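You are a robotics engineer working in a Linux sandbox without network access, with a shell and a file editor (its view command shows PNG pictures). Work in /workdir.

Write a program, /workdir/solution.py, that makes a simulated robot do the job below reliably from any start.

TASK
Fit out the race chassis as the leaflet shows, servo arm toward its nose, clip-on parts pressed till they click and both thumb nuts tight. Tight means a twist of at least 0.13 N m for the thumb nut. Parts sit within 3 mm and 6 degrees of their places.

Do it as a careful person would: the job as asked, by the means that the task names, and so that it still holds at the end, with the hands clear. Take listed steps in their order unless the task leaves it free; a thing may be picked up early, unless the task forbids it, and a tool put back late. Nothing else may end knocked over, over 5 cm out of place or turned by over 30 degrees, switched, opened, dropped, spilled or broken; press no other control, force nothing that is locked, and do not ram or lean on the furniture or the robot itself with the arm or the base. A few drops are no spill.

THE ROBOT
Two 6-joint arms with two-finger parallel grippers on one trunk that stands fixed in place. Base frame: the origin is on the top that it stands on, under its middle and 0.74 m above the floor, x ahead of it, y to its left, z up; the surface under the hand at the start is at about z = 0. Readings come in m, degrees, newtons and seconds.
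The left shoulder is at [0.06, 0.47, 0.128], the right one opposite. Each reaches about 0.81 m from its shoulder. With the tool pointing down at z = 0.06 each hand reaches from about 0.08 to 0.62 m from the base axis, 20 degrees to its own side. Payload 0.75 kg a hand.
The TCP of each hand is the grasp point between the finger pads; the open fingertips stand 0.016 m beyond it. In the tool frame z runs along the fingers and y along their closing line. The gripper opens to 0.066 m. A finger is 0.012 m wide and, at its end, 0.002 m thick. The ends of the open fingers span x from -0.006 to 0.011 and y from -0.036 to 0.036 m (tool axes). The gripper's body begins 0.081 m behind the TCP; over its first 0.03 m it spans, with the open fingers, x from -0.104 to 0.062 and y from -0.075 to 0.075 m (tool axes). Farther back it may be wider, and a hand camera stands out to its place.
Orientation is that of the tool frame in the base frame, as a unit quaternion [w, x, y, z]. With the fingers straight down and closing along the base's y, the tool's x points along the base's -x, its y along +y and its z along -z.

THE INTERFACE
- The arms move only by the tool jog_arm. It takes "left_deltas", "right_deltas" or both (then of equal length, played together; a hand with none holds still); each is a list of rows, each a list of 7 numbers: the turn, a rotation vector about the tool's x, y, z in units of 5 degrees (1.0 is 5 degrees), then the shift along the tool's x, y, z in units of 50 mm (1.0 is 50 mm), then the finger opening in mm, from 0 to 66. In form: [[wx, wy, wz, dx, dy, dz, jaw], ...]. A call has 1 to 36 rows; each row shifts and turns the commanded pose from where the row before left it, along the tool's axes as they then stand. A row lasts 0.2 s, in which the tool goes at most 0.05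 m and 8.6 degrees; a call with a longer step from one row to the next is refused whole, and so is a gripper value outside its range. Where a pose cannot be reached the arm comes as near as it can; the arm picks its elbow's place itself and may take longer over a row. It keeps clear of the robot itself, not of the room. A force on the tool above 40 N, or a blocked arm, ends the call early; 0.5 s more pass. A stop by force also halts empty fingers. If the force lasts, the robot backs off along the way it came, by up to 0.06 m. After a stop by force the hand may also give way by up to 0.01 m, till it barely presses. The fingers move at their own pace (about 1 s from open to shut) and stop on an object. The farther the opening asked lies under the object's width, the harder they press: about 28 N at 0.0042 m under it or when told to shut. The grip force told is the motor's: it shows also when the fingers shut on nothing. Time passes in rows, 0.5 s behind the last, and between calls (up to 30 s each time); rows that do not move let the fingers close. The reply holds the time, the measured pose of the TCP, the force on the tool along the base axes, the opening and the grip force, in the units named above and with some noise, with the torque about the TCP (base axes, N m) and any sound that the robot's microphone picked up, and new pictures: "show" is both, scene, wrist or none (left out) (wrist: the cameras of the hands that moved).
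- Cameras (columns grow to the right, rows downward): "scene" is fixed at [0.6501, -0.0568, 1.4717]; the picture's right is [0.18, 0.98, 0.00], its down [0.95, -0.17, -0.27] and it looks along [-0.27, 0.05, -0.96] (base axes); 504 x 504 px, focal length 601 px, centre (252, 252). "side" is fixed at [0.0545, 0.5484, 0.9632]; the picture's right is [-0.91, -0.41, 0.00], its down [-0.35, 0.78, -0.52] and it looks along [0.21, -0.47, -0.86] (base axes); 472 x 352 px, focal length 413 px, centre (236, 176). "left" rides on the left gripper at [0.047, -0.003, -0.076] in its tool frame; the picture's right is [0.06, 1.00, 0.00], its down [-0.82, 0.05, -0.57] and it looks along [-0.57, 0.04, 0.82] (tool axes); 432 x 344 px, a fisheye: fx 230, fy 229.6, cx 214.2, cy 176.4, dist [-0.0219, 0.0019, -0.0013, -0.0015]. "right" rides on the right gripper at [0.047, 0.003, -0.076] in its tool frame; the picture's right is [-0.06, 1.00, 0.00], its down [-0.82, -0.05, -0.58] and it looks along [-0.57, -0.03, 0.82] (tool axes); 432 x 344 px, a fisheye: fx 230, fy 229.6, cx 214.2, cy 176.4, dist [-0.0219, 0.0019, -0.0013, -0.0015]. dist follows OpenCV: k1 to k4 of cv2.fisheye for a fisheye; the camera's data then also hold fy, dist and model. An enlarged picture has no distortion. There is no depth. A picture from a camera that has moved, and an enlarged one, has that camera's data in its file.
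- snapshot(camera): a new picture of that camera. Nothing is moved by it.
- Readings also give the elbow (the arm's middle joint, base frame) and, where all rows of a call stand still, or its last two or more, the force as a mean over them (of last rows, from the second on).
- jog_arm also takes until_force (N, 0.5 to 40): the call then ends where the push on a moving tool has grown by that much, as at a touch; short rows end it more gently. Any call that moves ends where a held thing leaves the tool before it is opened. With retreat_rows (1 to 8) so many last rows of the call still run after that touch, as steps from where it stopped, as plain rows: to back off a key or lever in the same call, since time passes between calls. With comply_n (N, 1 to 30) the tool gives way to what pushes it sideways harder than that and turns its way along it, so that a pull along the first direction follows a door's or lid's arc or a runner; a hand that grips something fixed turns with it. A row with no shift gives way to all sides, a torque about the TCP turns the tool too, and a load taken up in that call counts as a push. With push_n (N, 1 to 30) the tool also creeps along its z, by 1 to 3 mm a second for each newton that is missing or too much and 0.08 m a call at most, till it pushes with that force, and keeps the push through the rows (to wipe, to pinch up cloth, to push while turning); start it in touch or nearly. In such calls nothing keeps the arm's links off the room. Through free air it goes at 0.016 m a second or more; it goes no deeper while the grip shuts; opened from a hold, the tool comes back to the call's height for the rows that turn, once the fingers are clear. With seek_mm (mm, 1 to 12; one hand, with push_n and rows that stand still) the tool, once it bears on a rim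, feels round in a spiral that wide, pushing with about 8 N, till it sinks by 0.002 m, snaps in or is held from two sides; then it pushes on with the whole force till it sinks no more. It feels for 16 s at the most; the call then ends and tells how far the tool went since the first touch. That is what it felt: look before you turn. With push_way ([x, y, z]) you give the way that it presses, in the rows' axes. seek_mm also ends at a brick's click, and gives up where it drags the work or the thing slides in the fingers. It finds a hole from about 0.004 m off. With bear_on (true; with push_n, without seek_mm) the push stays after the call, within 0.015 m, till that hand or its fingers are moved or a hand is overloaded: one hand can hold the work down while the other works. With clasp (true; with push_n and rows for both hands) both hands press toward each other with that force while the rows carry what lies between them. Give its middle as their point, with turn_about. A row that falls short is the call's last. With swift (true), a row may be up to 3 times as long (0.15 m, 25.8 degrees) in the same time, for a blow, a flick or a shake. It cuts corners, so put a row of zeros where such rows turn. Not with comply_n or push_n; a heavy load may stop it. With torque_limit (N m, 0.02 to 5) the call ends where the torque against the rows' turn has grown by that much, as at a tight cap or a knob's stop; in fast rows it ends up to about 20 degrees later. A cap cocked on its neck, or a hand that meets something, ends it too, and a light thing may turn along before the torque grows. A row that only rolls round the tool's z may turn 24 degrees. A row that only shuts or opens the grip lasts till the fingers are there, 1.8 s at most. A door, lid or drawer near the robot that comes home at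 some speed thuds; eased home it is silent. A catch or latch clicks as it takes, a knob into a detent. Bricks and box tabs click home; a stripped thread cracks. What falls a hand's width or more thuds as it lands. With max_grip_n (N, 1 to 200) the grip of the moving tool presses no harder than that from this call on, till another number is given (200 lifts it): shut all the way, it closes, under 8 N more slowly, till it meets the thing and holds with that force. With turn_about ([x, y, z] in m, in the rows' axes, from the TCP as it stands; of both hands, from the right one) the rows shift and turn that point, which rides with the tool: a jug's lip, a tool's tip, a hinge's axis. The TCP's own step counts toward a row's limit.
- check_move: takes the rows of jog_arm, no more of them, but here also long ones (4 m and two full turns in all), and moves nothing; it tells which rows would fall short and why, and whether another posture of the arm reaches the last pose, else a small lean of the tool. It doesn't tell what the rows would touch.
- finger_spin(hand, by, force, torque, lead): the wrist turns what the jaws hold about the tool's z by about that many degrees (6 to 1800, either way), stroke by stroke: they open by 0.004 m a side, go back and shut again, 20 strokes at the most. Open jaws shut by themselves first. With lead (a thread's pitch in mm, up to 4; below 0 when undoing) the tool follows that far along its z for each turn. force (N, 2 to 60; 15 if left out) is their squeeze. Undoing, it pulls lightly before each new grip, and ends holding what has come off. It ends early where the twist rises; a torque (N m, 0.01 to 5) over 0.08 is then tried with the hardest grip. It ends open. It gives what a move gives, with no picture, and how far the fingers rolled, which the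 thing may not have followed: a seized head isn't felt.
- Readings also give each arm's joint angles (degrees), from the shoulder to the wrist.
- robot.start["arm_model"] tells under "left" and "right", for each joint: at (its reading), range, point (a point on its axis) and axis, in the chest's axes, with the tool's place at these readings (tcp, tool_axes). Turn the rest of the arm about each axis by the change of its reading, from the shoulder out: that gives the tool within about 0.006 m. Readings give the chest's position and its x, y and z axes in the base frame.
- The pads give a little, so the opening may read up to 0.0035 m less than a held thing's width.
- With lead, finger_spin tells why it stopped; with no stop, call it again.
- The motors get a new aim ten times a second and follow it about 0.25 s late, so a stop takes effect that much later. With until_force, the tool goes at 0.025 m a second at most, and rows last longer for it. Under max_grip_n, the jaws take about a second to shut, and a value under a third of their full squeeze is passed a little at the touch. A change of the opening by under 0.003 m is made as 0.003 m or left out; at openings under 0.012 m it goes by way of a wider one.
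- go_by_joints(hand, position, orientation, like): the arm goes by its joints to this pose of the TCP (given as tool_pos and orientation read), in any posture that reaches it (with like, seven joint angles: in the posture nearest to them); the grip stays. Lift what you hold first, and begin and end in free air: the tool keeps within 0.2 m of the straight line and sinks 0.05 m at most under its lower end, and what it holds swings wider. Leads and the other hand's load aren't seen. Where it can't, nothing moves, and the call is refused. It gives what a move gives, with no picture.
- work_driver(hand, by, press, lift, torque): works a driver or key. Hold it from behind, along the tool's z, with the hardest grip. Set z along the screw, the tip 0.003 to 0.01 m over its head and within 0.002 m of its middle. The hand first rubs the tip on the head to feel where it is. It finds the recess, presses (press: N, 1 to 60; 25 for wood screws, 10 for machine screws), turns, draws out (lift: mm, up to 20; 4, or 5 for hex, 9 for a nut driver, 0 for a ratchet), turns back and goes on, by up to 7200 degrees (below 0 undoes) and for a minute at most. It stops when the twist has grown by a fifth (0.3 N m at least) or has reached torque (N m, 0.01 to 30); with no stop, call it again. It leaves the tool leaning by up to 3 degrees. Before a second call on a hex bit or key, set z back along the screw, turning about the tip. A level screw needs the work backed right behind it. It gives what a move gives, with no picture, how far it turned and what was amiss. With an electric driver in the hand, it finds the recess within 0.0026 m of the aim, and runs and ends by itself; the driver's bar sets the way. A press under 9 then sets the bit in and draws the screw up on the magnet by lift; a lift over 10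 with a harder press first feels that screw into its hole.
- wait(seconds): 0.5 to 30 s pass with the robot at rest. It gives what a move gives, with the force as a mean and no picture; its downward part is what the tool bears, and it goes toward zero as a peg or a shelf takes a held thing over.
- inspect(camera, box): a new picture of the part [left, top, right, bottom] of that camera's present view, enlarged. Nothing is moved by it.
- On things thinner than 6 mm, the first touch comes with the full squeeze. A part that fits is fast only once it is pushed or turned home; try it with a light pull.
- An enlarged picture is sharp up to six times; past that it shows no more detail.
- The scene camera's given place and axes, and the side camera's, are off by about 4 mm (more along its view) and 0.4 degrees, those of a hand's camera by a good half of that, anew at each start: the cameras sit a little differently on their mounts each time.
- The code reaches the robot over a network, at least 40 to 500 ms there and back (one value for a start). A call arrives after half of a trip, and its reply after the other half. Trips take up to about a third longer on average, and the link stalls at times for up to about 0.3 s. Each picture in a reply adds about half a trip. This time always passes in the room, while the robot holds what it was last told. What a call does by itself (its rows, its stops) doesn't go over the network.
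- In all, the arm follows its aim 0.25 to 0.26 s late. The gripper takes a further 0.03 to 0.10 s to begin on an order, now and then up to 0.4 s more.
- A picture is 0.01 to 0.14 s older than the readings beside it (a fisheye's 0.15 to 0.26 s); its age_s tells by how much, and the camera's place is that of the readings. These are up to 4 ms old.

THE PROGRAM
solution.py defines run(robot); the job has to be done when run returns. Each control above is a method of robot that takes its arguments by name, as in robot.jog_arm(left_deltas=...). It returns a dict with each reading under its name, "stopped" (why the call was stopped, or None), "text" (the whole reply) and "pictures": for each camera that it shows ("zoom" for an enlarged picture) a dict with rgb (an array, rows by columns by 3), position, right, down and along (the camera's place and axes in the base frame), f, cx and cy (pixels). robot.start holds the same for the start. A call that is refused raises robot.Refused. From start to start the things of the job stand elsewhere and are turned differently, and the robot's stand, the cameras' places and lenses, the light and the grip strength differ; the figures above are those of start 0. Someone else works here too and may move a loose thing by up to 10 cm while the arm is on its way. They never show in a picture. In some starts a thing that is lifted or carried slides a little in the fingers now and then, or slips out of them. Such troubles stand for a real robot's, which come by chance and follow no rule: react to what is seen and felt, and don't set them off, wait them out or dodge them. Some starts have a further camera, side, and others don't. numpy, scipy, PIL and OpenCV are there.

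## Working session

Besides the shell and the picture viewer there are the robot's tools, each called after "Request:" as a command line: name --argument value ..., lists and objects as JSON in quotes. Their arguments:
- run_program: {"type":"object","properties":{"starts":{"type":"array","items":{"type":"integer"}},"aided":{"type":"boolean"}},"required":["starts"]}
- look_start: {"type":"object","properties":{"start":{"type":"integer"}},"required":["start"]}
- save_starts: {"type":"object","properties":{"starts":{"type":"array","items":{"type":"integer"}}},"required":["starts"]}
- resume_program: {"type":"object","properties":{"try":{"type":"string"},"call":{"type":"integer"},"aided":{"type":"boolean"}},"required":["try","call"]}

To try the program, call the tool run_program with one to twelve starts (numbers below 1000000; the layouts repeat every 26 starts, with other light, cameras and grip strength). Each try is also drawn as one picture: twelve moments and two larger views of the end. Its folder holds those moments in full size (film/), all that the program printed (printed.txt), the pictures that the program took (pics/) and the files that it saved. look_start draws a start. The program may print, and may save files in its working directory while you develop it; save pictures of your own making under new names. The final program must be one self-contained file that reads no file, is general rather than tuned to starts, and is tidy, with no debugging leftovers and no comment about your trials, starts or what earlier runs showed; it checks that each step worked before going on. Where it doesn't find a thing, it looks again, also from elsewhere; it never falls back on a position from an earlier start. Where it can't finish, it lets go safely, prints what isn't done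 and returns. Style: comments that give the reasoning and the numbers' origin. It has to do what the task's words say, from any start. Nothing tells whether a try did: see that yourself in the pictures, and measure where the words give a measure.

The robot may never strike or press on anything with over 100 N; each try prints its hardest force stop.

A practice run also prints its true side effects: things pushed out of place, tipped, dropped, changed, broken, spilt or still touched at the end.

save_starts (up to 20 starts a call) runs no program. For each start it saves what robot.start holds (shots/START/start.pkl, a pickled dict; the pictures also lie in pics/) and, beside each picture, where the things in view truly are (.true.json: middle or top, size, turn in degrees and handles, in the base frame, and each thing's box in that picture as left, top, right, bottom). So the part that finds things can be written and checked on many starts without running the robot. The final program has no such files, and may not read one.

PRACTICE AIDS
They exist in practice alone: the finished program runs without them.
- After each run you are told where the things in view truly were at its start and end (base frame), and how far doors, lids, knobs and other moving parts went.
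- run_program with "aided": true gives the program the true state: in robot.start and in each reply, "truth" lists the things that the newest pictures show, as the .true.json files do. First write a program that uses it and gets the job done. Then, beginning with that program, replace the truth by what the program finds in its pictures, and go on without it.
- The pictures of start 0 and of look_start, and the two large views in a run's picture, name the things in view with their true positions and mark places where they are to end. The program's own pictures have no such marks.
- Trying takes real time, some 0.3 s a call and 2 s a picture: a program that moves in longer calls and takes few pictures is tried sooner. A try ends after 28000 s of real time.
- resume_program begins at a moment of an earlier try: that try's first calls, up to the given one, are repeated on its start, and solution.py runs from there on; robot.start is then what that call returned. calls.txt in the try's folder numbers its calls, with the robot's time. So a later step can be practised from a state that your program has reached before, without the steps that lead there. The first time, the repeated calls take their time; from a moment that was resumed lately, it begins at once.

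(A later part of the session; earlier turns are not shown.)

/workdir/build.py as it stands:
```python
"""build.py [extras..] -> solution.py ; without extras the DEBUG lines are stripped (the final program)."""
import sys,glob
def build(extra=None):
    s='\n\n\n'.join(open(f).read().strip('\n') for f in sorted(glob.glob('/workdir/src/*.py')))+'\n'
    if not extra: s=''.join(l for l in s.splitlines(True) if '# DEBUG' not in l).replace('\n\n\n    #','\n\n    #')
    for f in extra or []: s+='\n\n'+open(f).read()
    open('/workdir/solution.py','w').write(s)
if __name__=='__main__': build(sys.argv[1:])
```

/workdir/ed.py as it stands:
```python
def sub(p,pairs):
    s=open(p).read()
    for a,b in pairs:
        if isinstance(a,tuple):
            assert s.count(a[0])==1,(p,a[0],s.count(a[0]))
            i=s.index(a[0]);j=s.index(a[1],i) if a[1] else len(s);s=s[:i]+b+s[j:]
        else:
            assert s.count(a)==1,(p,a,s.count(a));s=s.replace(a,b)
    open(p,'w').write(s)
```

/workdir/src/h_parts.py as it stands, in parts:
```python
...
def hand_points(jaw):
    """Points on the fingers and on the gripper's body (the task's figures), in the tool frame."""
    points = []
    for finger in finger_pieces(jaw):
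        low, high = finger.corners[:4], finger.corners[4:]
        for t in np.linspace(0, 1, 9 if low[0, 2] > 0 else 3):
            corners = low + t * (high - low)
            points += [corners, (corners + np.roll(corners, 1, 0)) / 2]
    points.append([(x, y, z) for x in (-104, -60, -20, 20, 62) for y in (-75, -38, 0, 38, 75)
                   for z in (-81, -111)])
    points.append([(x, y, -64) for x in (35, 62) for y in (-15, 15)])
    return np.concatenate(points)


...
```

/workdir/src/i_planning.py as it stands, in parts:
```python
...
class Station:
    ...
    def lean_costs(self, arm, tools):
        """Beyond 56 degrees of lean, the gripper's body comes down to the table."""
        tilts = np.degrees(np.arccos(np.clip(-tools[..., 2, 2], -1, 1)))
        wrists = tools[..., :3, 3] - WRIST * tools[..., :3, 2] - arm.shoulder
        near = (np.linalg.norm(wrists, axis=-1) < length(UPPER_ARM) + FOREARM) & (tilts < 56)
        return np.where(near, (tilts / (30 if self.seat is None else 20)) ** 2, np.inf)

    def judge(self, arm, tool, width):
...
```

```bash
cd /workdir && cat /tmp/p1.txt | tail -6; python - <<'E'
from ed import sub
sub('src/i_planning.py',[
("        return np.where(near, (tilts / (30 if self.seat is None else 20)) ** 2, np.inf)\n",
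 "        costs = (tilts / (30 if self.seat is None else 20)) ** 2 + (np.maximum(tilts - 40, 0) / 10) ** 2\n        return np.where(near, costs, np.inf)\n"),
])
sub('src/h_parts.py',[
("    points.append([(x, y, z) for x in (-104,","    points.append([(x, y * (jaw / 2 + 0.6), 16) for x in (-6, 6) for y in (-1, 1)])\n    points.append([(x, y, z) for x in (-104,"),
])
E
python build.py rec.py
```

```text
325 -15 servo arm 5 l c16.7 w13 3>3 t90@123,-10 | r c10.6 w32 35>36 t20@130,-6 | l c0.1 w16 0>0 seat 10s
325 -15 clamp 4 l c8.2 w52 30>40 t20@133,102 | r c0.2 w52 5>5 seat 1s
375 35 servo arm 5 l c16.5 w13 2>2 t90@146,10 | l c10.5 w32 30>41 t20@143,6 | l c0.1 w16 0>0 seat 8s
375 35 clamp 5 l c8.2 w52 35>35 t20@150,2 | r c0.2 w52 5>5 seat 1s
325 -115 servo arm 5 l c16.8 w13 2>2 t90@114,2 | r c10.8 w32 45>26 t20@116,2 | l c0.1 w16 0>0 seat 11s
325 -115 clamp 4 l c8.2 w52 35>35 t20@135,102 | r c0.2 w52 5>5 seat 1s
```

```bash
cd /workdir && python build.py rec.py && wc -l solution.py src/*.py && ls runs | tail -12
```

```text
  2253 solution.py
    74 src/a_geometry.py
   155 src/b_shapes.py
   185 src/c_models.py
   246 src/d_vision.py
   122 src/e_spotting.py
   314 src/f_arm.py
    45 src/g_calibration.py
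   143 src/h_parts.py
   161 src/i_planning.py
   312 src/j_bench.py
   440 src/k_job.py
  4450 total
026_start38
026_start40
026_start50
027_start18
027_start28
028_start27
028_start28
028_start30
028_start31
028_start36
028_start37
029_start37
```

Request:
run_program --starts '[28,31,27,36,37,30]'

```text
start 28: the program ran to its end; ended at 2364 s after 1133 calls; force stops 0; side effects: none; picture: runs/030_start28/film.png
truly, at the start (base frame, m): steering servo middle [0.231, 0.255, 0.028], turned -95.0 degrees; radio receiver middle [0.231, 0.213, 0.012], turned -167.0 degrees; speed controller middle [0.383, 0.245, 0.017], turned 162.0 degrees; brushless motor middle [0.212, -0.372, 0.024], turned -89.0 degrees; race battery middle [0.246, -0.269, 0.019], turned -92.0 degrees; battery brace middle [0.353, -0.401, 0.014], turned -163.0 degrees; buggy wing middle [0.387, -0.287, 0.02], turned -89.0 degrees; servo arm middle [0.485, 0.255, 0.006], turned -90.0 degrees; receiver cover middle [0.299, 0.384, 0.015], turned -129.0 degrees; cooling fan middle [0.366, 0.322, 0.012], turned -95.0 degrees; heat sink middle [0.413, -0.413, 0.019], turned -107.0 degrees; thumb nut middle [0.418, 0.315, 0.013], turned 13.0 degrees; thumb nut middle [0.327, 0.247, 0.013], turned 90.0 degrees; wing clamp middle [0.468, 0.334, 0.013], turned -148.0 degrees; race chassis middle [0.325, -0.015, 0.052], turned -90.0 degrees; set-up jig middle [0.325, -0.004, 0.007], turned -90.0 degrees
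truly, at the end (base frame, m): steering servo middle [0.325, 0.099, 0.05], turned -90.0 degrees; radio receiver middle [0.296, 0.055, 0.036], turned -90.0 degrees; speed controller middle [0.354, 0.055, 0.039], turned 90.0 degrees; brushless motor middle [0.318, -0.075, 0.046], turned -90.0 degrees; race battery middle [0.324, -0.013, 0.041], turned -90.0 degrees; battery brace middle [0.325, -0.014, 0.06], turned -90.0 degrees; buggy wing middle [0.324, -0.202, 0.101], turned -90.0 degrees; servo arm middle [0.335, 0.107, 0.074], turned -90.0 degrees; receiver cover middle [0.296, 0.055, 0.039], turned 90.0 degrees; cooling fan middle [0.354, 0.055, 0.053], turned 89.0 degrees; heat sink middle [0.325, -0.075, 0.055], turned 90.0 degrees; thumb nut middle [0.265, -0.013, 0.063], turned -130.0 degrees; thumb nut middle [0.385, -0.013, 0.063], turned -30.0 degrees; wing clamp middle [0.324, -0.189, 0.097], turned -90.0 degrees; sensor plug middle [0.234, 0.485, 0.006], turned 90.0 degrees; sensor plug middle [0.234, 0.527, 0.006], turned 90.0 degrees
r 0.67 [ 0.21  0.02 -0.17  0.12 -1.06 -0.67]
[1049] at grasp [ 0.   -0.12 -0.24  0.16 -0.24  1.14]
[1051] width 1.8 2.6 29.9
[1053] in hand 0.71 [ 0.77 -0.78 -0.19 -0.21  0.15 -0.22]  1.8
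[1057] in hand 0.74 [-0.03  0.15  0.22  0.   -0.16  0.2 ]  1.8
[1058] chassis 0.54 566 [-0.01  0.06 -0.17 -1.46 -0.08 -0.09]
[1060] over seat [-0.08  0.16  0.   -0.42  0.03 16.15]
[1061] in hand 0.73 [ 0.07  0.01 -0.01  0.01 -0.01  0.02]  1.8
[1062] chassis 0.53 510 [-0.04  0.06  0.11 -0.08 -0.37 -0.45]
[1064] over seat [ 0.05 -0.03 -0.06  0.29  0.08 13.79]
[1065] pressed 2 [ 0.11 -0.25  0.27 -0.18  0.62  0.78] [1.7 2.  6.6] []
[1066] pressed 4 [ 0.08 -0.24  0.38 -0.25  0.41  0.57] [0.7 3.3 8.1] []
[1068] in hand 0.73 [-0.81  0.21  0.3  -0.14  0.11 -0.22]  1.8
[1069] chassis 0.57 392 [ 0.2  -0.13 -0.    0.26 -0.01 -0.15]
[1069] seated 0.76 1.06 0.73
[1073] chassis 0.51 600 [-0.18  0.12 -0.2  -0.27  0.16 -0.3 ]
[1074] sits 0.74 0.34 0.63 0.51
[1074] plan clamp left stage 0 4.2 lean 0.0 pad [0. 0. 7.] w 52.0 ground 0.52 tilts 0.32 0.0
[1079] hover 0.88 [ 0.45 -0.19 -0.02 -0.78 -0.03  0.1 ]
[1081] at grasp [-0.12  0.07  0.31 -0.34  0.28  0.92]
[1083] width 51.3 52.0 29.9
[1085] in hand 0.85 [ 0.27 -0.28  0.21 -0.18 -0.16 -0.03]  51.3
[1089] in hand 0.87 [-0.23 -0.62 -0.09  0.13 -0.03 -0.1 ]  51.3
[1091] set down [ 0.01  0.06  0.01 -0.05  0.46 -1.26]
[1094] plan clamp right seat 0.2 lean -5.0 pad [0. 0. 7.] w 52.0 ground 0.0 tilts 5.0 4.89
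[1103] identify ['clamp'] clamp 0.84 [119.85   0.23   7.11] 0.27
[1103]    way 0.84 False 0.27 89.95
[1103] plan clamp right seat 0.21 lean -5.0 pad [0. 0. 7.] w 52.0 ground -0.02 tilts 5.07 4.89
[1107] hover 0.89 [-0.06 -0.21  0.13  0.36  0.04  0.46]
[1109] at grasp [-0.18 -0.06  0.29 -0.24 -0.35  0.46]
[1111] width 51.3 52.0 29.8
[1113] in hand 0.81 [-0.14 -0.21  0.46  0.19 -0.01 -0.05]  51.3
[1117] in hand 0.84 [-0.06  0.07  0.1   0.02 -0.01 -0.01]  51.3
[1118] chassis 0.56 199 [ 0.08  0.02  0.08  0.8   0.7  -0.11]
[1121] over seat [ 0.01 -0.01  0.09 -0.16 -0.12 14.53]
[1122] in hand 0.85 [-0.14  0.   -0.1  -0.   -0.02 -0.  ]  51.3
[1123] chassis 0.56 206 [ 0.01  0.02 -0.01 -0.42 -0.27 -0.33]
[1124] over seat [ 0.26 -0.09 -0.3   0.17  0.23 11.33]
[1125] pressed 2 [ 0.17 -0.02  0.    0.16  0.17  1.75] [ 2.9  2.8 13.6] []
[1126] pressed 6 [ 0.23 -0.04 -0.    0.17 -0.1   0.56] [ 2.9  3.6 16. ] ['snap']
[1130] chassis 0.57 197 [-0.   -0.   -0.02  0.16 -0.23  0.42]
[1131] sits 0.89 0.25 0.34 0.73
The chassis is fitted out.
cpu 196 calls 1134

start 31: the program ran to its end; ended at 3356 s after 1394 calls; force stops 0; side effects: none; picture: runs/030_start31/film.png
truly, at the start (base frame, m): steering servo middle [0.283, 0.318, 0.028], turned -123.0 degrees; radio receiver middle [0.263, 0.414, 0.014], turned 95.0 degrees; speed controller middle [0.388, 0.308, 0.017], turned 54.0 degrees; brushless motor middle [0.279, -0.323, 0.024], turned 94.0 degrees; race battery middle [0.243, -0.218, 0.018], turned 108.0 degrees; battery brace middle [0.429, -0.367, 0.013], turned -172.0 degrees; buggy wing middle [0.578, -0.283, 0.019], turned 146.0 degrees; servo arm middle [0.278, 0.251, 0.006], turned -14.0 degrees; receiver cover middle [0.332, 0.375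, 0.017], turned -92.0 degrees; cooling fan middle [0.402, 0.374, 0.012], turned -92.0 degrees; heat sink middle [0.409, -0.253, 0.022], turned -14.0 degrees; thumb nut middle [0.523, 0.291, 0.009], turned 90.0 degrees; thumb nut middle [0.471, 0.34, 0.013], turned -92.0 degrees; wing clamp middle [0.479, 0.391, 0.013], turned -92.0 degrees; race chassis middle [0.375, 0.035, 0.052], turned -90.0 degrees; radio parts board middle [0.377, 0.342, 0.003], turned -92.0 degrees
truly, at the end (base frame, m): steering servo middle [0.373, 0.15, 0.05], turned -90.0 degrees; radio receiver middle [0.344, 0.106, 0.036], turned -90.0 degrees; speed controller middle [0.402, 0.106, 0.039], turned -90.0 degrees; brushless motor middle [0.367, -0.024, 0.046], turned -90.0 degrees; race battery middle [0.373, 0.038, 0.041], turned -90.0 degrees; battery brace middle [0.374, 0.038, 0.06], turned -89.0 degrees; buggy wing middle [0.378, -0.157, 0.016], turned -93.0 degrees; servo arm middle [0.383, 0.158, 0.074], turned -90.0 degrees; receiver cover middle [0.344, 0.106, 0.039], turned 90.0 degrees; cooling fan middle [0.402, 0.106, 0.053], turned 180.0 degrees; heat sink middle [0.374, -0.024, 0.055], turned -89.0 degrees; thumb nut middle [0.313, 0.038, 0.063], turned 122.0 degrees; thumb nut middle [0.433, 0.038, 0.063], turned -136.0 degrees; wing clamp middle [0.479, 0.391, 0.013], turned -92.0 degrees; sensor plug middle [0.284, 0.535, 0.006], turned 90.0 degrees; sensor plug middle [0.284, 0.577, 0.006], turned 90.0 degrees
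] identify ['wing'] wing 0.71 [ 378.93 -158.14   15.81] 7.58
[1282]    way 0.71 False 7.59 -3.06
wing: there is no way to take it; trying again
[1287] chassis 0.61 448 [-0.02 -0.   -0.08  0.15 -0.1  -0.06]
[1291] identify ['wing'] wing 0.31 [ 364.2  -157.84  120.59] 86.41
[1293] spot yellow [ 359.89 -162.57   15.  ] 4106 False 0.92
[1300] identify ['wing'] wing 0.73 [ 378.52 -157.51   16.54] 8.1
[1300]    way 0.72 False 8.15 -2.91
wing: there is no way to take it; trying again
[1305] chassis 0.62 445 [ 0.02  0.    0.02 -0.14  0.28  0.07]
[1309] identify ['wing'] wing 0.3 [ 365.57 -158.61  123.36] 91.81
[1311] spot yellow [ 359.55 -162.32   15.  ] 4121 False 0.92
[1318] identify ['wing'] wing 0.72 [ 378.75 -157.7    16.32] 8.05
[1318]    way 0.72 False 8.12 -2.9
wing: there is no way to take it; trying again
[1323] chassis 0.61 452 [-0.03  0.01  0.02 -0.03 -0.33 -0.22]
[1327] identify ['wing'] wing 0.32 [ 363.61 -150.28  104.94] 6.57
[1329] spot yellow [ 360.81 -162.54   15.  ] 4158 False 0.91
[1336] identify ['wing'] wing 0.72 [ 378.88 -157.72   15.87] 7.56
[1336]    way 0.72 False 7.57 -3.03
wing: there is no way to take it; trying again
[1341] chassis 0.61 448 [0.   0.   0.   0.01 0.12 0.31]
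[1345] identify ['wing'] wing 0.32 [ 363.5  -149.62  103.6 ] 5.64
[1347] spot yellow [ 360.16 -162.54   15.  ] 4136 False 0.92
[1354] identify ['wing'] wing 0.72 [ 379.03 -157.99   15.85] 7.63
[1354]    way 0.72 False 7.64 -3.0
wing: there is no way to take it; trying again
[1359] chassis 0.61 452 [-0.   -0.02  0.01  0.33 -0.37 -0.04]
[1363] identify ['wing'] wing 0.3 [ 363.6  -148.9   104.87] 5.73
[1365] spot yellow [ 360.02 -162.76   15.  ] 4102 False 0.92
[1372] identify ['wing'] wing 0.72 [ 378.86 -157.86   16.01] 7.62
[1372]    way 0.72 False 7.65 -2.93
wing: there is no way to take it; trying again
[1377] chassis 0.61 447 [-0.02  0.02 -0.02 -0.32  0.2  -0.13]
[1381] identify ['wing'] wing 0.3 [ 363.53 -150.07  103.6 ] 6.24
[1383] spot yellow [ 358.2  -162.83   15.  ] 4287 False 0.91
[1390] identify ['wing'] wing 0.73 [ 378.82 -157.9    16.21] 7.6
[1390]    way 0.73 False 7.62 -2.92
wing: there is no way to take it; trying again
Traceback (most recent call last):
  File "solution.py", line 2199, in do
    self.fit_part(left[0])
    ~~~~~~~~~~~~~^^^^^^^^^
  File "solution.py", line 2183, in fit_part
    raise GivenUp(f"the {part.name} won't go on")
<run_path>.GivenUp: the wing won't go on
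Not done: the wing won't go on; not fitted: wing, clamp
cpu 606 calls 1395

start 27: the program ran to its end; ended at 2646 s after 1243 calls; force stops 0; side effects: none; picture: runs/030_start27/film.png
truly, at the start (base frame, m): steering servo middle [0.234, 0.149, 0.028], turned -90.0 degrees; radio receiver middle [0.423, 0.197, 0.014], turned 147.0 degrees; speed controller middle [0.388, 0.136, 0.017], turned 63.0 degrees; brushless motor middle [0.247, -0.488, 0.024], turned -98.0 degrees; race battery middle [0.232, -0.395, 0.019], turned -28.0 degrees; battery brace middle [0.455, -0.508, 0.014], turned -98.0 degrees; buggy wing middle [0.433, -0.43, 0.02], turned -98.0 degrees; servo arm middle [0.306, 0.17, 0.013], turned 108.0 degrees; receiver cover middle [0.248, 0.282, 0.015], turned 85.0 degrees; cooling fan middle [0.305, 0.261, 0.012], turned 77.0 degrees; heat sink middle [0.307, -0.399, 0.022], turned -112.0 degrees; thumb nut middle [0.485, 0.132, 0.009], turned -94.0 degrees; thumb nut middle [0.349, 0.271, 0.013], turned 179.0 degrees; wing clamp middle [0.436, 0.28, 0.011], turned 131.0 degrees; race chassis middle [0.325, -0.115, 0.052], turned -90.0 degrees; radio parts board middle [0.339, 0.192, 0.003], turned -90.0 degrees
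truly, at the end (base frame, m): steering servo middle [0.325, -0.002, 0.05], turned -90.0 degrees; radio receiver middle [0.295, -0.046, 0.036], turned -90.0 degrees; speed controller middle [0.353, -0.046, 0.039], turned 90.0 degrees; brushless motor middle [0.318, -0.176, 0.046], turned -90.0 degrees; race battery middle [0.324, -0.114, 0.041], turned -90.0 degrees; battery brace middle [0.324, -0.115, 0.06], turned 90.0 degrees; buggy wing middle [0.324, -0.302, 0.101], turned -90.0 degrees; servo arm middle [0.334, 0.006, 0.074], turned -88.0 degrees; receiver cover middle [0.296, -0.046, 0.039], turned -90.0 degrees; cooling fan middle [0.353, -0.045, 0.054], turned -90.0 degrees; heat sink middle [0.325, -0.176, 0.055], turned 90.0 degrees; thumb nut middle [0.265, -0.114, 0.063], turned 25.0 degrees; thumb nut middle [0.385, -0.114, 0.063], turned -179.0 degrees; wing clamp middle [0.324, -0.29, 0.097], turned -90.0 degrees; blue phase plug middle [0.232, 0.471, 0.006], turned 90.0 degrees; sensor plug middle [0.235, 0.427, 0.006], turned 90.0 degrees
6 -0.1   1.94]
[1152] width 1.8 2.6 33.0
[1154] in hand 0.76 [ 0.64 -0.39 -0.19 -0.1  -0.05 -0.46]  1.8
[1158] in hand 0.78 [ 0.28 -0.06 -0.09 -0.08  0.02  3.54] SLID 1.8
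[1159] chassis 0.54 564 [ 0.36 -0.05 -0.64 -2.06 -0.99 -0.4 ]
[1161] over seat [-0.13 -0.15  0.38  0.15  0.01 17.48]
[1162] in hand 0.78 [-0.07  0.01  0.06 -0.01 -0.02 -0.  ]  1.8
[1163] chassis 0.53 558 [ 0.14 -0.03  0.   -0.81 -0.71 -1.21]
[1164] over seat [-0.02 -0.11 -0.03 -0.11  0.45 14.14]
[1165] pressed 2 [ 0.02 -0.22 -0.05  0.68  0.11  0.93] [1.9 0.8 8.3] []
[1166] pressed 4 [-0.04 -0.26  0.15  0.66 -0.33  0.29] [ 5.9  3.9 12.4] []
[1168] in hand 0.71 [-3.25  0.3   0.2  -0.18  0.56 -1.21]  2.1
[1169] chassis 0.57 405 [ 0.1  -0.11  0.11  0.87  0.2  -0.22]
[1169] seated 0.23 1.88 3.29
[1173] chassis 0.63 322 [-0.07  0.03 -0.19 -0.41  0.86  0.2 ]
[1174] sits 0.8 0.46 1.52 0.8
[1174] plan clamp left stage 0 4.47 lean 5.0 pad [0. 0. 7.] w 52.0 ground -2.07 tilts 8.57 5.0
[1179] hover 0.89 [ 0.56 -0.01  0.37 -0.39 -0.3   0.22]
[1185] at grasp [ 0.08  0.11  0.21  0.06  0.38 -0.92]
[1187] width 51.1 52.0 32.1
[1189] in hand 0.87 [ 0.22 -0.27  0.05  0.47 -0.4   0.08]  51.1
[1193] in hand 0.85 [0.04 0.12 0.08 0.   0.01 0.03]  51.1
[1195] set down [ 0.14  0.01  0.    1.36  0.42 -0.71]
[1198] plan clamp right seat 0.2 lean -5.0 pad [0. 0. 7.] w 52.0 ground 0.0 tilts 5.0 4.97
[1207] identify ['clamp'] clamp 0.89 [128.58  -0.17   4.9 ] 0.33
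[1207]    way 0.89 False 0.37 -0.02
[1207] plan clamp right seat 0.2 lean -5.0 pad [0. 0. 7.] w 52.0 ground -2.27 tilts 4.82 4.97
[1211] hover 0.89 [-0.14 -0.19 -0.12  0.26 -0.15 -0.06]
[1217] at grasp [-0.3   0.16  0.32  0.31 -0.86 -0.3 ]
[1219] width 51.1 52.0 32.8
[1221] in hand 0.83 [-0.   -0.31  0.08 -0.31 -0.03 -0.13]  51.1
[1226] in hand 0.88 [-0.14 -0.27  0.06  0.08 -0.03 -0.1 ]  51.1
[1227] chassis 0.59 215 [ 0.01 -0.01  0.1   0.74 -0.46 -0.35]
[1229] over seat [-0.12  0.07 -0.04 -0.3   0.14 14.64]
[1230] in hand 0.87 [ 0.02 -0.   -0.   -0.   -0.06  0.02]  51.1
[1231] chassis 0.59 195 [ 0.04 -0.01 -0.09 -0.29 -0.05 -0.16]
[1233] over seat [ 0.11  0.04  0.    0.02 -0.01 11.29]
[1234] pressed 2 [0.08 0.1  0.41 0.13 0.06 1.58] [ 0.6 -1.  10.2] []
[1235] pressed 6 [0.11 0.07 0.42 0.25 0.16 1.48] [-0.1 -0.3 14.6] []
[1236] pressed 10 [ 0.1   0.07  0.41 -0.05 -0.34  0.37] [ 4.1  1.5 18.6] ['snap']
[1240] chassis 0.6 195 [-0.01 -0.02  0.1  -0.12  0.26  0.16]
[1241] sits 0.89 0.4 -0.12 1.02
Not done: the fan sits right, but gave no click
cpu 275 calls 1244

start 36: the program ran to its end; ended at 1926 s after 930 calls; force stops 0; side effects: none; picture: runs/030_start36/film.png
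truly, at the start (base frame, m): steering servo middle [0.226, 0.339, 0.028], turned -100.0 degrees; radio receiver middle [0.215, 0.389, 0.014], turned 119.0 degrees; speed controller middle [0.354, 0.299, 0.017], turned 31.0 degrees; brushless motor middle [0.205, -0.322, 0.024], turned -92.0 degrees; race battery middle [0.218, -0.232, 0.019], turned 83.0 degrees; battery brace middle [0.369, -0.361, 0.014], turned 166.0 degrees; buggy wing middle [0.384, -0.244, 0.02], turned -92.0 degrees; servo arm middle [0.296, 0.331, 0.013], turned -100.0 degrees; receiver cover middle [0.296, 0.433, 0.017], turned 163.0 degrees; cooling fan middle [0.366, 0.394, 0.012], turned -100.0 degrees; heat sink middle [0.459, -0.388, 0.014], turned 177.0 degrees; thumb nut middle [0.45, 0.286, 0.013], turned -155.0 degrees; thumb nut middle [0.483, 0.385, 0.01], turned -90.0 degrees; wing clamp middle [0.421, 0.407, 0.013], turned 125.0 degrees; race chassis middle [0.325, 0.035, 0.052], turned -90.0 degrees; set-up jig middle [0.325, 0.046, 0.007], turned -90.0 degrees
truly, at the end (base frame, m): steering servo middle [0.325, 0.148, 0.05], turned -90.0 degrees; radio receiver middle [0.295, 0.105, 0.036], turned -90.0 degrees; speed controller middle [0.354, 0.105, 0.039], turned 90.0 degrees; brushless motor middle [0.318, -0.025, 0.046], turned -90.0 degrees; race battery middle [0.324, 0.036, 0.041], turned -90.0 degrees; battery brace middle [0.324, 0.037, 0.06], turned 90.0 degrees; buggy wing middle [0.324, -0.152, 0.101], turned -90.0 degrees; servo arm middle [0.335, 0.156, 0.074], turned -90.0 degrees; receiver cover middle [0.296, 0.105, 0.039], turned 90.0 degrees; cooling fan middle [0.354, 0.105, 0.053], turned 90.0 degrees; heat sink middle [0.325, -0.025, 0.055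], turned -89.0 degrees; thumb nut middle [0.385, 0.037, 0.063], turned -7.0 degrees; thumb nut middle [0.265, 0.037, 0.063], turned -60.0 degrees; wing clamp middle [0.325, -0.139, 0.097], turned -90.0 degrees; sensor plug middle [0.234, 0.535, 0.006], turned 90.0 degrees; sensor plug middle [0.234, 0.577, 0.006], turned 90.0 degrees
 2.6 ground -2.53 tilts 1.22 0.13
[829] hover 0.7 [ 0.8   0.1  -0.42 -0.02  0.57  0.19]
[834] at grasp [-0.07 -0.15 -0.1  -0.17 -0.45 -0.8 ]
[836] width 1.8 2.6 32.4
[838] in hand 0.75 [ 0.36 -0.65 -0.12  0.56  0.09 -0.1 ]  1.8
[842] in hand 0.76 [ 0.28 -0.08  0.01 -0.03 -0.06 -0.01]  1.8
[843] chassis 0.56 568 [ 0.13  0.14 -0.03 -0.21 -0.4  -0.73]
[844] over seat [-0.09  0.06 -0.08 -0.02  0.19 18.02]
[845] in hand 0.75 [-0.01  0.02  0.02 -0.01  0.01 -0.01]  1.8
[846] chassis 0.56 550 [ 0.05  0.06  0.01 -0.07  0.15 -0.07]
[855] over seat [ 0.01  0.09  0.3  -0.39 -0.36 13.6 ]
[856] pressed 2 [-0.17  0.07  0.34 -0.13 -0.03 -0.08] [ 5.2  4.2 11.9] []
[857] pressed 4 [-0.2  -0.02  0.36 -0.   -0.14 -0.19] [1.7 3.4 8.4] []
[859] in hand 0.75 [-0.9   0.07  0.   -0.05  0.15 -0.38]  1.8
[860] chassis 0.62 429 [ 0.13 -0.13  0.13 -0.2  -0.52 -0.81]
[860] seated 0.71 1.28 0.63
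[864] chassis 0.65 358 [-0.21  0.12 -0.   -0.06  0.58 -0.08]
[865] sits 0.73 0.4 0.71 0.95
[865] plan clamp left stage 0 4.24 lean 0.0 pad [0. 0. 7.] w 52.0 ground -1.03 tilts 0.18 0.0
[870] hover 0.9 [ 0.01  0.01  0.04 -0.27  0.45  0.26]
[876] at grasp [ 0.07  0.24 -0.82 -0.88  0.28 -0.21]
[878] width 51.3 52.0 32.7
[880] in hand 0.84 [ 0.33 -0.32 -1.15  0.14 -0.2  -0.09]  51.3
[884] in hand 0.84 [ 0.08  1.45  0.15 -0.14  0.15  0.31]  51.3
[887] set down [-0.12 -0.03 -0.39 -0.12  0.9  -0.7 ]
[890] plan clamp right seat 0.24 lean -5.0 pad [0. 0. 7.] w 52.0 ground 0.0 tilts 5.0 5.0
[899] identify ['clamp'] clamp 0.87 [121.67   0.65   6.75] 0.29
[899]    way 0.87 False 0.28 90.0
[899] plan clamp right seat 0.25 lean -5.0 pad [0. 0. 7.] w 52.0 ground -0.38 tilts 5.1 5.0
[903] hover 0.9 [-0.12 -0.09  0.13  0.31 -0.63  0.21]
[907] at grasp [-0.05 -0.02  0.1  -0.12  0.16 -0.44]
[909] width 51.0 52.0 32.9
[911] in hand 0.86 [-0.12  1.28  0.1  -0.63  0.22 -0.1 ]  51.0
[915] in hand 0.86 [ 0.07 -1.29  0.07  0.08 -0.09 -0.06]  51.0
[916] chassis 0.66 219 [ 0.22  0.04  0.06  0.33 -0.72 -0.87]
[918] over seat [-0.08 -0.1  -0.01 -0.31 -0.09 15.01]
[919] in hand 0.86 [-0.1  -0.02 -0.07  0.01 -0.01  0.01]  51.0
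[920] chassis 0.64 204 [ 0.11 -0.   -0.02  0.1   0.16 -0.61]
[921] over seat [ 0.16  0.13  0.25  0.13  0.38 12.44]
[922] pressed 2 [ 0.02 -0.05  0.35  0.14 -0.17  2.17] [ 3.2  4.  13.7] []
[923] pressed 6 [ 0.05 -0.02  0.36 -0.18 -0.05  1.27] [ 0.2  0.8 15.4] ['snap']
[927] chassis 0.67 206 [ 0.09 -0.   -0.04 -0.04  0.12 -0.1 ]
[928] sits 0.89 0.24 1.11 1.09
The chassis is fitted out.
cpu 118 calls 931

start 37: the program ran to its end; ended at 5244 s after 2473 calls; force stops 0; side effects: none; picture: runs/030_start37/film.png
truly, at the start (base frame, m): steering servo middle [0.265, 0.273, 0.028], turned -32.0 degrees; radio receiver middle [0.43, 0.413, 0.014], turned -20.0 degrees; speed controller middle [0.407, 0.314, 0.017], turned -6.0 degrees; brushless motor middle [0.283, -0.328, 0.024], turned -89.0 degrees; race battery middle [0.299, -0.245, 0.019], turned -89.0 degrees; battery brace middle [0.48, -0.371, 0.013], turned 63.0 degrees; buggy wing middle [0.461, -0.245, 0.02], turned 90.0 degrees; servo arm middle [0.254, 0.376, 0.013], turned 37.0 degrees; receiver cover middle [0.333, 0.431, 0.016], turned 23.0 degrees; cooling fan middle [0.47, 0.3, 0.012], turned -23.0 degrees; heat sink middle [0.375, -0.327, 0.022], turned -89.0 degrees; thumb nut middle [0.573, 0.311, 0.007], turned 125.0 degrees; thumb nut middle [0.437, 0.372, 0.013], turned 0.0 degrees; wing clamp middle [0.538, 0.397, 0.008], turned 138.0 degrees; race chassis middle [0.375, 0.035, 0.052], turned -90.0 degrees; set-up jig middle [0.375, 0.046, 0.007], turned -90.0 degrees
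truly, at the end (base frame, m): steering servo middle [0.374, 0.146, 0.05], turned -90.0 degrees; radio receiver middle [0.345, 0.102, 0.036], turned -90.0 degrees; speed controller middle [0.403, 0.102, 0.039], turned -90.0 degrees; brushless motor middle [0.368, -0.028, 0.046], turned -90.0 degrees; race battery middle [0.374, 0.033, 0.041], turned -90.0 degrees; battery brace middle [0.374, 0.034, 0.06], turned 90.0 degrees; buggy wing middle [0.382, -0.156, 0.024], turned -66.0 degrees; servo arm middle [0.384, 0.154, 0.074], turned -90.0 degrees; receiver cover middle [0.346, 0.102, 0.039], turned -90.0 degrees; cooling fan middle [0.403, 0.102, 0.053], turned -180.0 degrees; heat sink middle [0.375, -0.029, 0.055], turned 90.0 degrees; thumb nut middle [0.435, 0.034, 0.063], turned 39.0 degrees; thumb nut middle [0.315, 0.033, 0.063], turned -93.0 degrees; wing clamp middle [0.538, 0.397, 0.008], turned 138.0 degrees; sensor plug middle [0.284, 0.535, 0.006], turned 90.0 degrees; sensor plug middle [0.284, 0.577, 0.006], turned 90.0 degrees
0.72 [ 375.12 -154.65   23.13] 10.57
[2361]    way 0.71 False 10.59 25.08
wing: there is no way to take it; trying again
[2366] chassis 0.62 451 [-0.09  0.1  -0.07 -0.31 -0.3  -0.01]
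[2370] identify ['wing'] wing 0.29 [ 357.68 -140.72   89.36] 18.33
[2372] spot yellow [ 357.73 -168.76   15.  ] 4144 False 0.92
[2379] identify ['wing'] wing 0.72 [ 375.23 -154.85   23.23] 10.62
[2379]    way 0.72 False 10.66 25.14
wing: there is no way to take it; trying again
[2384] chassis 0.62 449 [-0.05  0.01  0.01 -0.03 -0.08  0.15]
[2388] identify ['wing'] wing 0.31 [ 357.81 -140.61   89.98] 18.05
[2390] spot yellow [ 357.72 -168.28   15.  ] 4023 False 0.92
[2397] identify ['wing'] wing 0.72 [ 375.2  -154.87   22.94] 10.75
[2397]    way 0.72 False 10.73 25.07
wing: there is no way to take it; trying again
[2402] chassis 0.61 447 [-0.02  0.04 -0.02 -0.06  0.05  0.08]
[2406] identify ['wing'] wing 0.3 [ 358.2  -140.67   89.2 ] 17.73
[2408] spot yellow [ 357.37 -168.79   15.  ] 4155 False 0.91
[2415] identify ['wing'] wing 0.72 [ 375.16 -154.93   23.32] 10.67
[2415]    way 0.72 False 10.66 25.09
wing: there is no way to take it; trying again
[2420] chassis 0.62 449 [-0.02  0.04 -0.1  -0.04  0.04 -0.01]
[2424] identify ['wing'] wing 0.29 [ 361.43 -148.83   88.06] 36.69
[2426] spot yellow [ 357.76 -168.52   15.  ] 4132 False 0.92
[2433] identify ['wing'] wing 0.73 [ 375.35 -154.8    22.7 ] 10.76
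[2433]    way 0.73 False 10.76 24.97
wing: there is no way to take it; trying again
[2438] chassis 0.62 454 [-0.03 -0.    0.07  0.15  0.21  0.18]
[2442] identify ['wing'] wing 0.3 [ 360.76 -149.29   88.43] 36.96
[2444] spot yellow [ 359.03 -168.27   15.  ] 4096 False 0.92
[2451] identify ['wing'] wing 0.73 [ 375.36 -154.97   22.87] 10.8
[2451]    way 0.73 False 10.79 25.04
wing: there is no way to take it; trying again
[2456] chassis 0.62 446 [ 0.02  0.02 -0.05 -0.17 -0.1   0.03]
[2460] identify ['wing'] wing 0.3 [ 357.84 -140.64   89.59] 18.03
[2462] spot yellow [ 356.69 -168.97   15.  ] 4221 False 0.91
[2469] identify ['wing'] wing 0.72 [ 375.15 -154.67   23.13] 10.68
[2469]    way 0.72 False 10.7 25.1
wing: there is no way to take it; trying again
Traceback (most recent call last):
  File "solution.py", line 2199, in do
    self.fit_part(left[0])
    ~~~~~~~~~~~~~^^^^^^^^^
  File "solution.py", line 2183, in fit_part
    raise GivenUp(f"the {part.name} won't go on")
<run_path>.GivenUp: the wing won't go on
Not done: the wing won't go on; not fitted: wing, clamp
cpu 939 calls 2474

start 30: the program ran to its end; ended at 2244 s after 941 calls; force stops 0; side effects: none; picture: runs/030_start30/film.png
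truly, at the start (base frame, m): steering servo middle [0.235, 0.271, 0.028], turned -175.0 degrees; radio receiver middle [0.205, 0.348, 0.014], turned 35.0 degrees; speed controller middle [0.351, 0.284, 0.017], turned 153.0 degrees; brushless motor middle [0.234, -0.371, 0.024], turned -90.0 degrees; race battery middle [0.213, -0.273, 0.019], turned -180.0 degrees; battery brace middle [0.443, -0.362, 0.014], turned -90.0 degrees; buggy wing middle [0.411, -0.288, 0.02], turned -90.0 degrees; servo arm middle [0.413, 0.254, 0.013], turned -78.0 degrees; receiver cover middle [0.274, 0.36, 0.017], turned -137.0 degrees; cooling fan middle [0.365, 0.372, 0.012], turned -44.0 degrees; heat sink middle [0.478, -0.418, 0.019], turned -128.0 degrees; thumb nut middle [0.469, 0.266, 0.013], turned -167.0 degrees; thumb nut middle [0.425, 0.316, 0.013], turned -85.0 degrees; wing clamp middle [0.427, 0.368, 0.013], turned -85.0 degrees; race chassis middle [0.325, -0.015, 0.052], turned -90.0 degrees; set-up jig middle [0.325, -0.004, 0.007], turned -90.0 degrees
truly, at the end (base frame, m): steering servo middle [0.325, 0.098, 0.05], turned -90.0 degrees; radio receiver middle [0.296, 0.054, 0.036], turned -90.0 degrees; speed controller middle [0.354, 0.054, 0.039], turned 90.0 degrees; brushless motor middle [0.318, -0.076, 0.046], turned -90.0 degrees; race battery middle [0.324, -0.014, 0.041], turned -90.0 degrees; battery brace middle [0.324, -0.014, 0.06], turned 90.0 degrees; buggy wing middle [0.323, -0.203, 0.101], turned -90.0 degrees; servo arm middle [0.335, 0.106, 0.074], turned -91.0 degrees; receiver cover middle [0.296, 0.054, 0.039], turned 90.0 degrees; cooling fan middle [0.354, 0.054, 0.053], turned 90.0 degrees; heat sink middle [0.324, -0.076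, 0.055], turned 90.0 degrees; thumb nut middle [0.265, -0.014, 0.063], turned -93.0 degrees; thumb nut middle [0.385, -0.014, 0.063], turned -77.0 degrees; wing clamp middle [0.324, -0.19, 0.097], turned -90.0 degrees; sensor plug middle [0.235, 0.485, 0.006], turned 90.0 degrees; sensor plug middle [0.235, 0.527, 0.006], turned 90.0 degrees
w 2.6 ground 1.58 tilts 0.37 0.36
[847] hover 0.69 [ 0.57  0.11 -0.8   1.5   1.59 -0.78]
[850] at grasp [ 0.08  0.02  0.04 -0.08  0.38 -0.1 ]
[852] width 2.0 2.6 24.8
[854] in hand 0.7 [ 0.42 -0.7   0.27  0.14  0.3   0.03]  2.0
[858] in hand 0.72 [ 0.36 -0.04 -0.14 -0.    0.07 -0.16]  2.0
[859] chassis 0.5 565 [ 0.28  0.08 -0.33  0.25 -0.12  0.61]
[860] over seat [ 0.11  0.14 -0.13  0.13 -0.4  16.58]
[861] in hand 0.72 [-0.01  0.01  0.01 -0.   -0.   -0.01]  2.0
[862] chassis 0.52 537 [ 0.03  0.1  -0.12 -0.6  -0.38 -0.42]
[863] over seat [ 0.06  0.09 -0.01  0.21 -0.42 13.89]
[864] pressed 2 [ 0.19 -0.19  0.21 -0.12  0.4   0.69] [2.5 2.5 7.5] []
[865] pressed 4 [ 0.09 -0.26  0.2  -0.08  0.06  0.23] [ 5.3  4.8 14.6] []
[867] in hand 0.71 [-1.15  0.25 -0.1   0.    0.17 -0.42]  2.0
[868] chassis 0.56 428 [ 0.21 -0.09  0.13 -0.19 -0.48 -0.62]
[868] seated 0.94 1.31 1.05
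[872] chassis 0.6 347 [-0.21  0.12  0.05  0.05  0.68  0.02]
[873] sits 0.71 0.64 0.59 0.55
[873] plan clamp left stage 0 4.2 lean 0.0 pad [0. 0. 7.] w 52.0 ground -1.32 tilts 0.28 0.0
[878] hover 0.86 [ 0.17  0.01  0.05  0.09  0.63 -0.24]
[883] at grasp [-0.1   0.13 -0.22 -1.26 -1.13 -0.53]
[885] width 51.3 52.0 24.5
[887] in hand 0.81 [ 0.25  0.16  0.12 -0.58 -0.42 -0.03]  51.3
[892] in hand 0.84 [-0.02 -0.14 -0.03  0.05 -0.04 -0.04]  51.3
[894] set down [ 0.12 -0.06 -0.1   0.67  0.03 -1.03]
[897] plan clamp right seat 0.2 lean -5.0 pad [0. 0. 7.] w 52.0 ground 0.0 tilts 5.0 4.92
[906] identify ['clamp'] clamp 0.89 [126.21  -1.21   5.16] 0.07
[906]    way 0.89 False 0.09 -0.08
[906] plan clamp right seat 0.2 lean -5.0 pad [0. 0. 7.] w 52.0 ground -1.89 tilts 4.98 4.92
[910] hover 0.89 [-0.2  -0.23 -0.07  0.03 -0.6   0.02]
[912] at grasp [ 0.18  0.1   0.09 -0.19  0.27  0.79]
[914] width 51.3 52.0 24.6
[916] in hand 0.79 [-0.32 -0.02  0.15  0.15  0.33  0.16]  51.3
[921] in hand 0.84 [-0.03  1.13  0.    0.33 -0.03  0.62]  51.3
[922] chassis 0.52 209 [-0.02 -0.03  0.02  0.86 -0.15  0.24]
[929] over seat [-0.06 -0.01  0.13  0.42  0.19 15.93]
[930] in hand 0.83 [ 0.    0.02  0.01  0.01 -0.02 -0.03]  51.3
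[931] chassis 0.56 215 [-0.01 -0.01  0.03 -0.42 -0.37 -1.09]
[932] over seat [-0.07  0.04 -0.03  0.03 -0.27 10.34]
[933] pressed 2 [ 0.05 -0.06  0.14  0.45  0.06  1.32] [ 4.6  5.2 16.1] []
[934] pressed 6 [ 0.08 -0.09  0.17 -0.05 -0.23  0.61] [ 2.7  3.9 19.8] ['snap']
[938] chassis 0.52 218 [ 0.02 -0.02  0.07  0.14 -0.28 -0.39]
[939] sits 0.88 0.4 0.33 0.9
The chassis is fitted out.
cpu 108 calls 942
```

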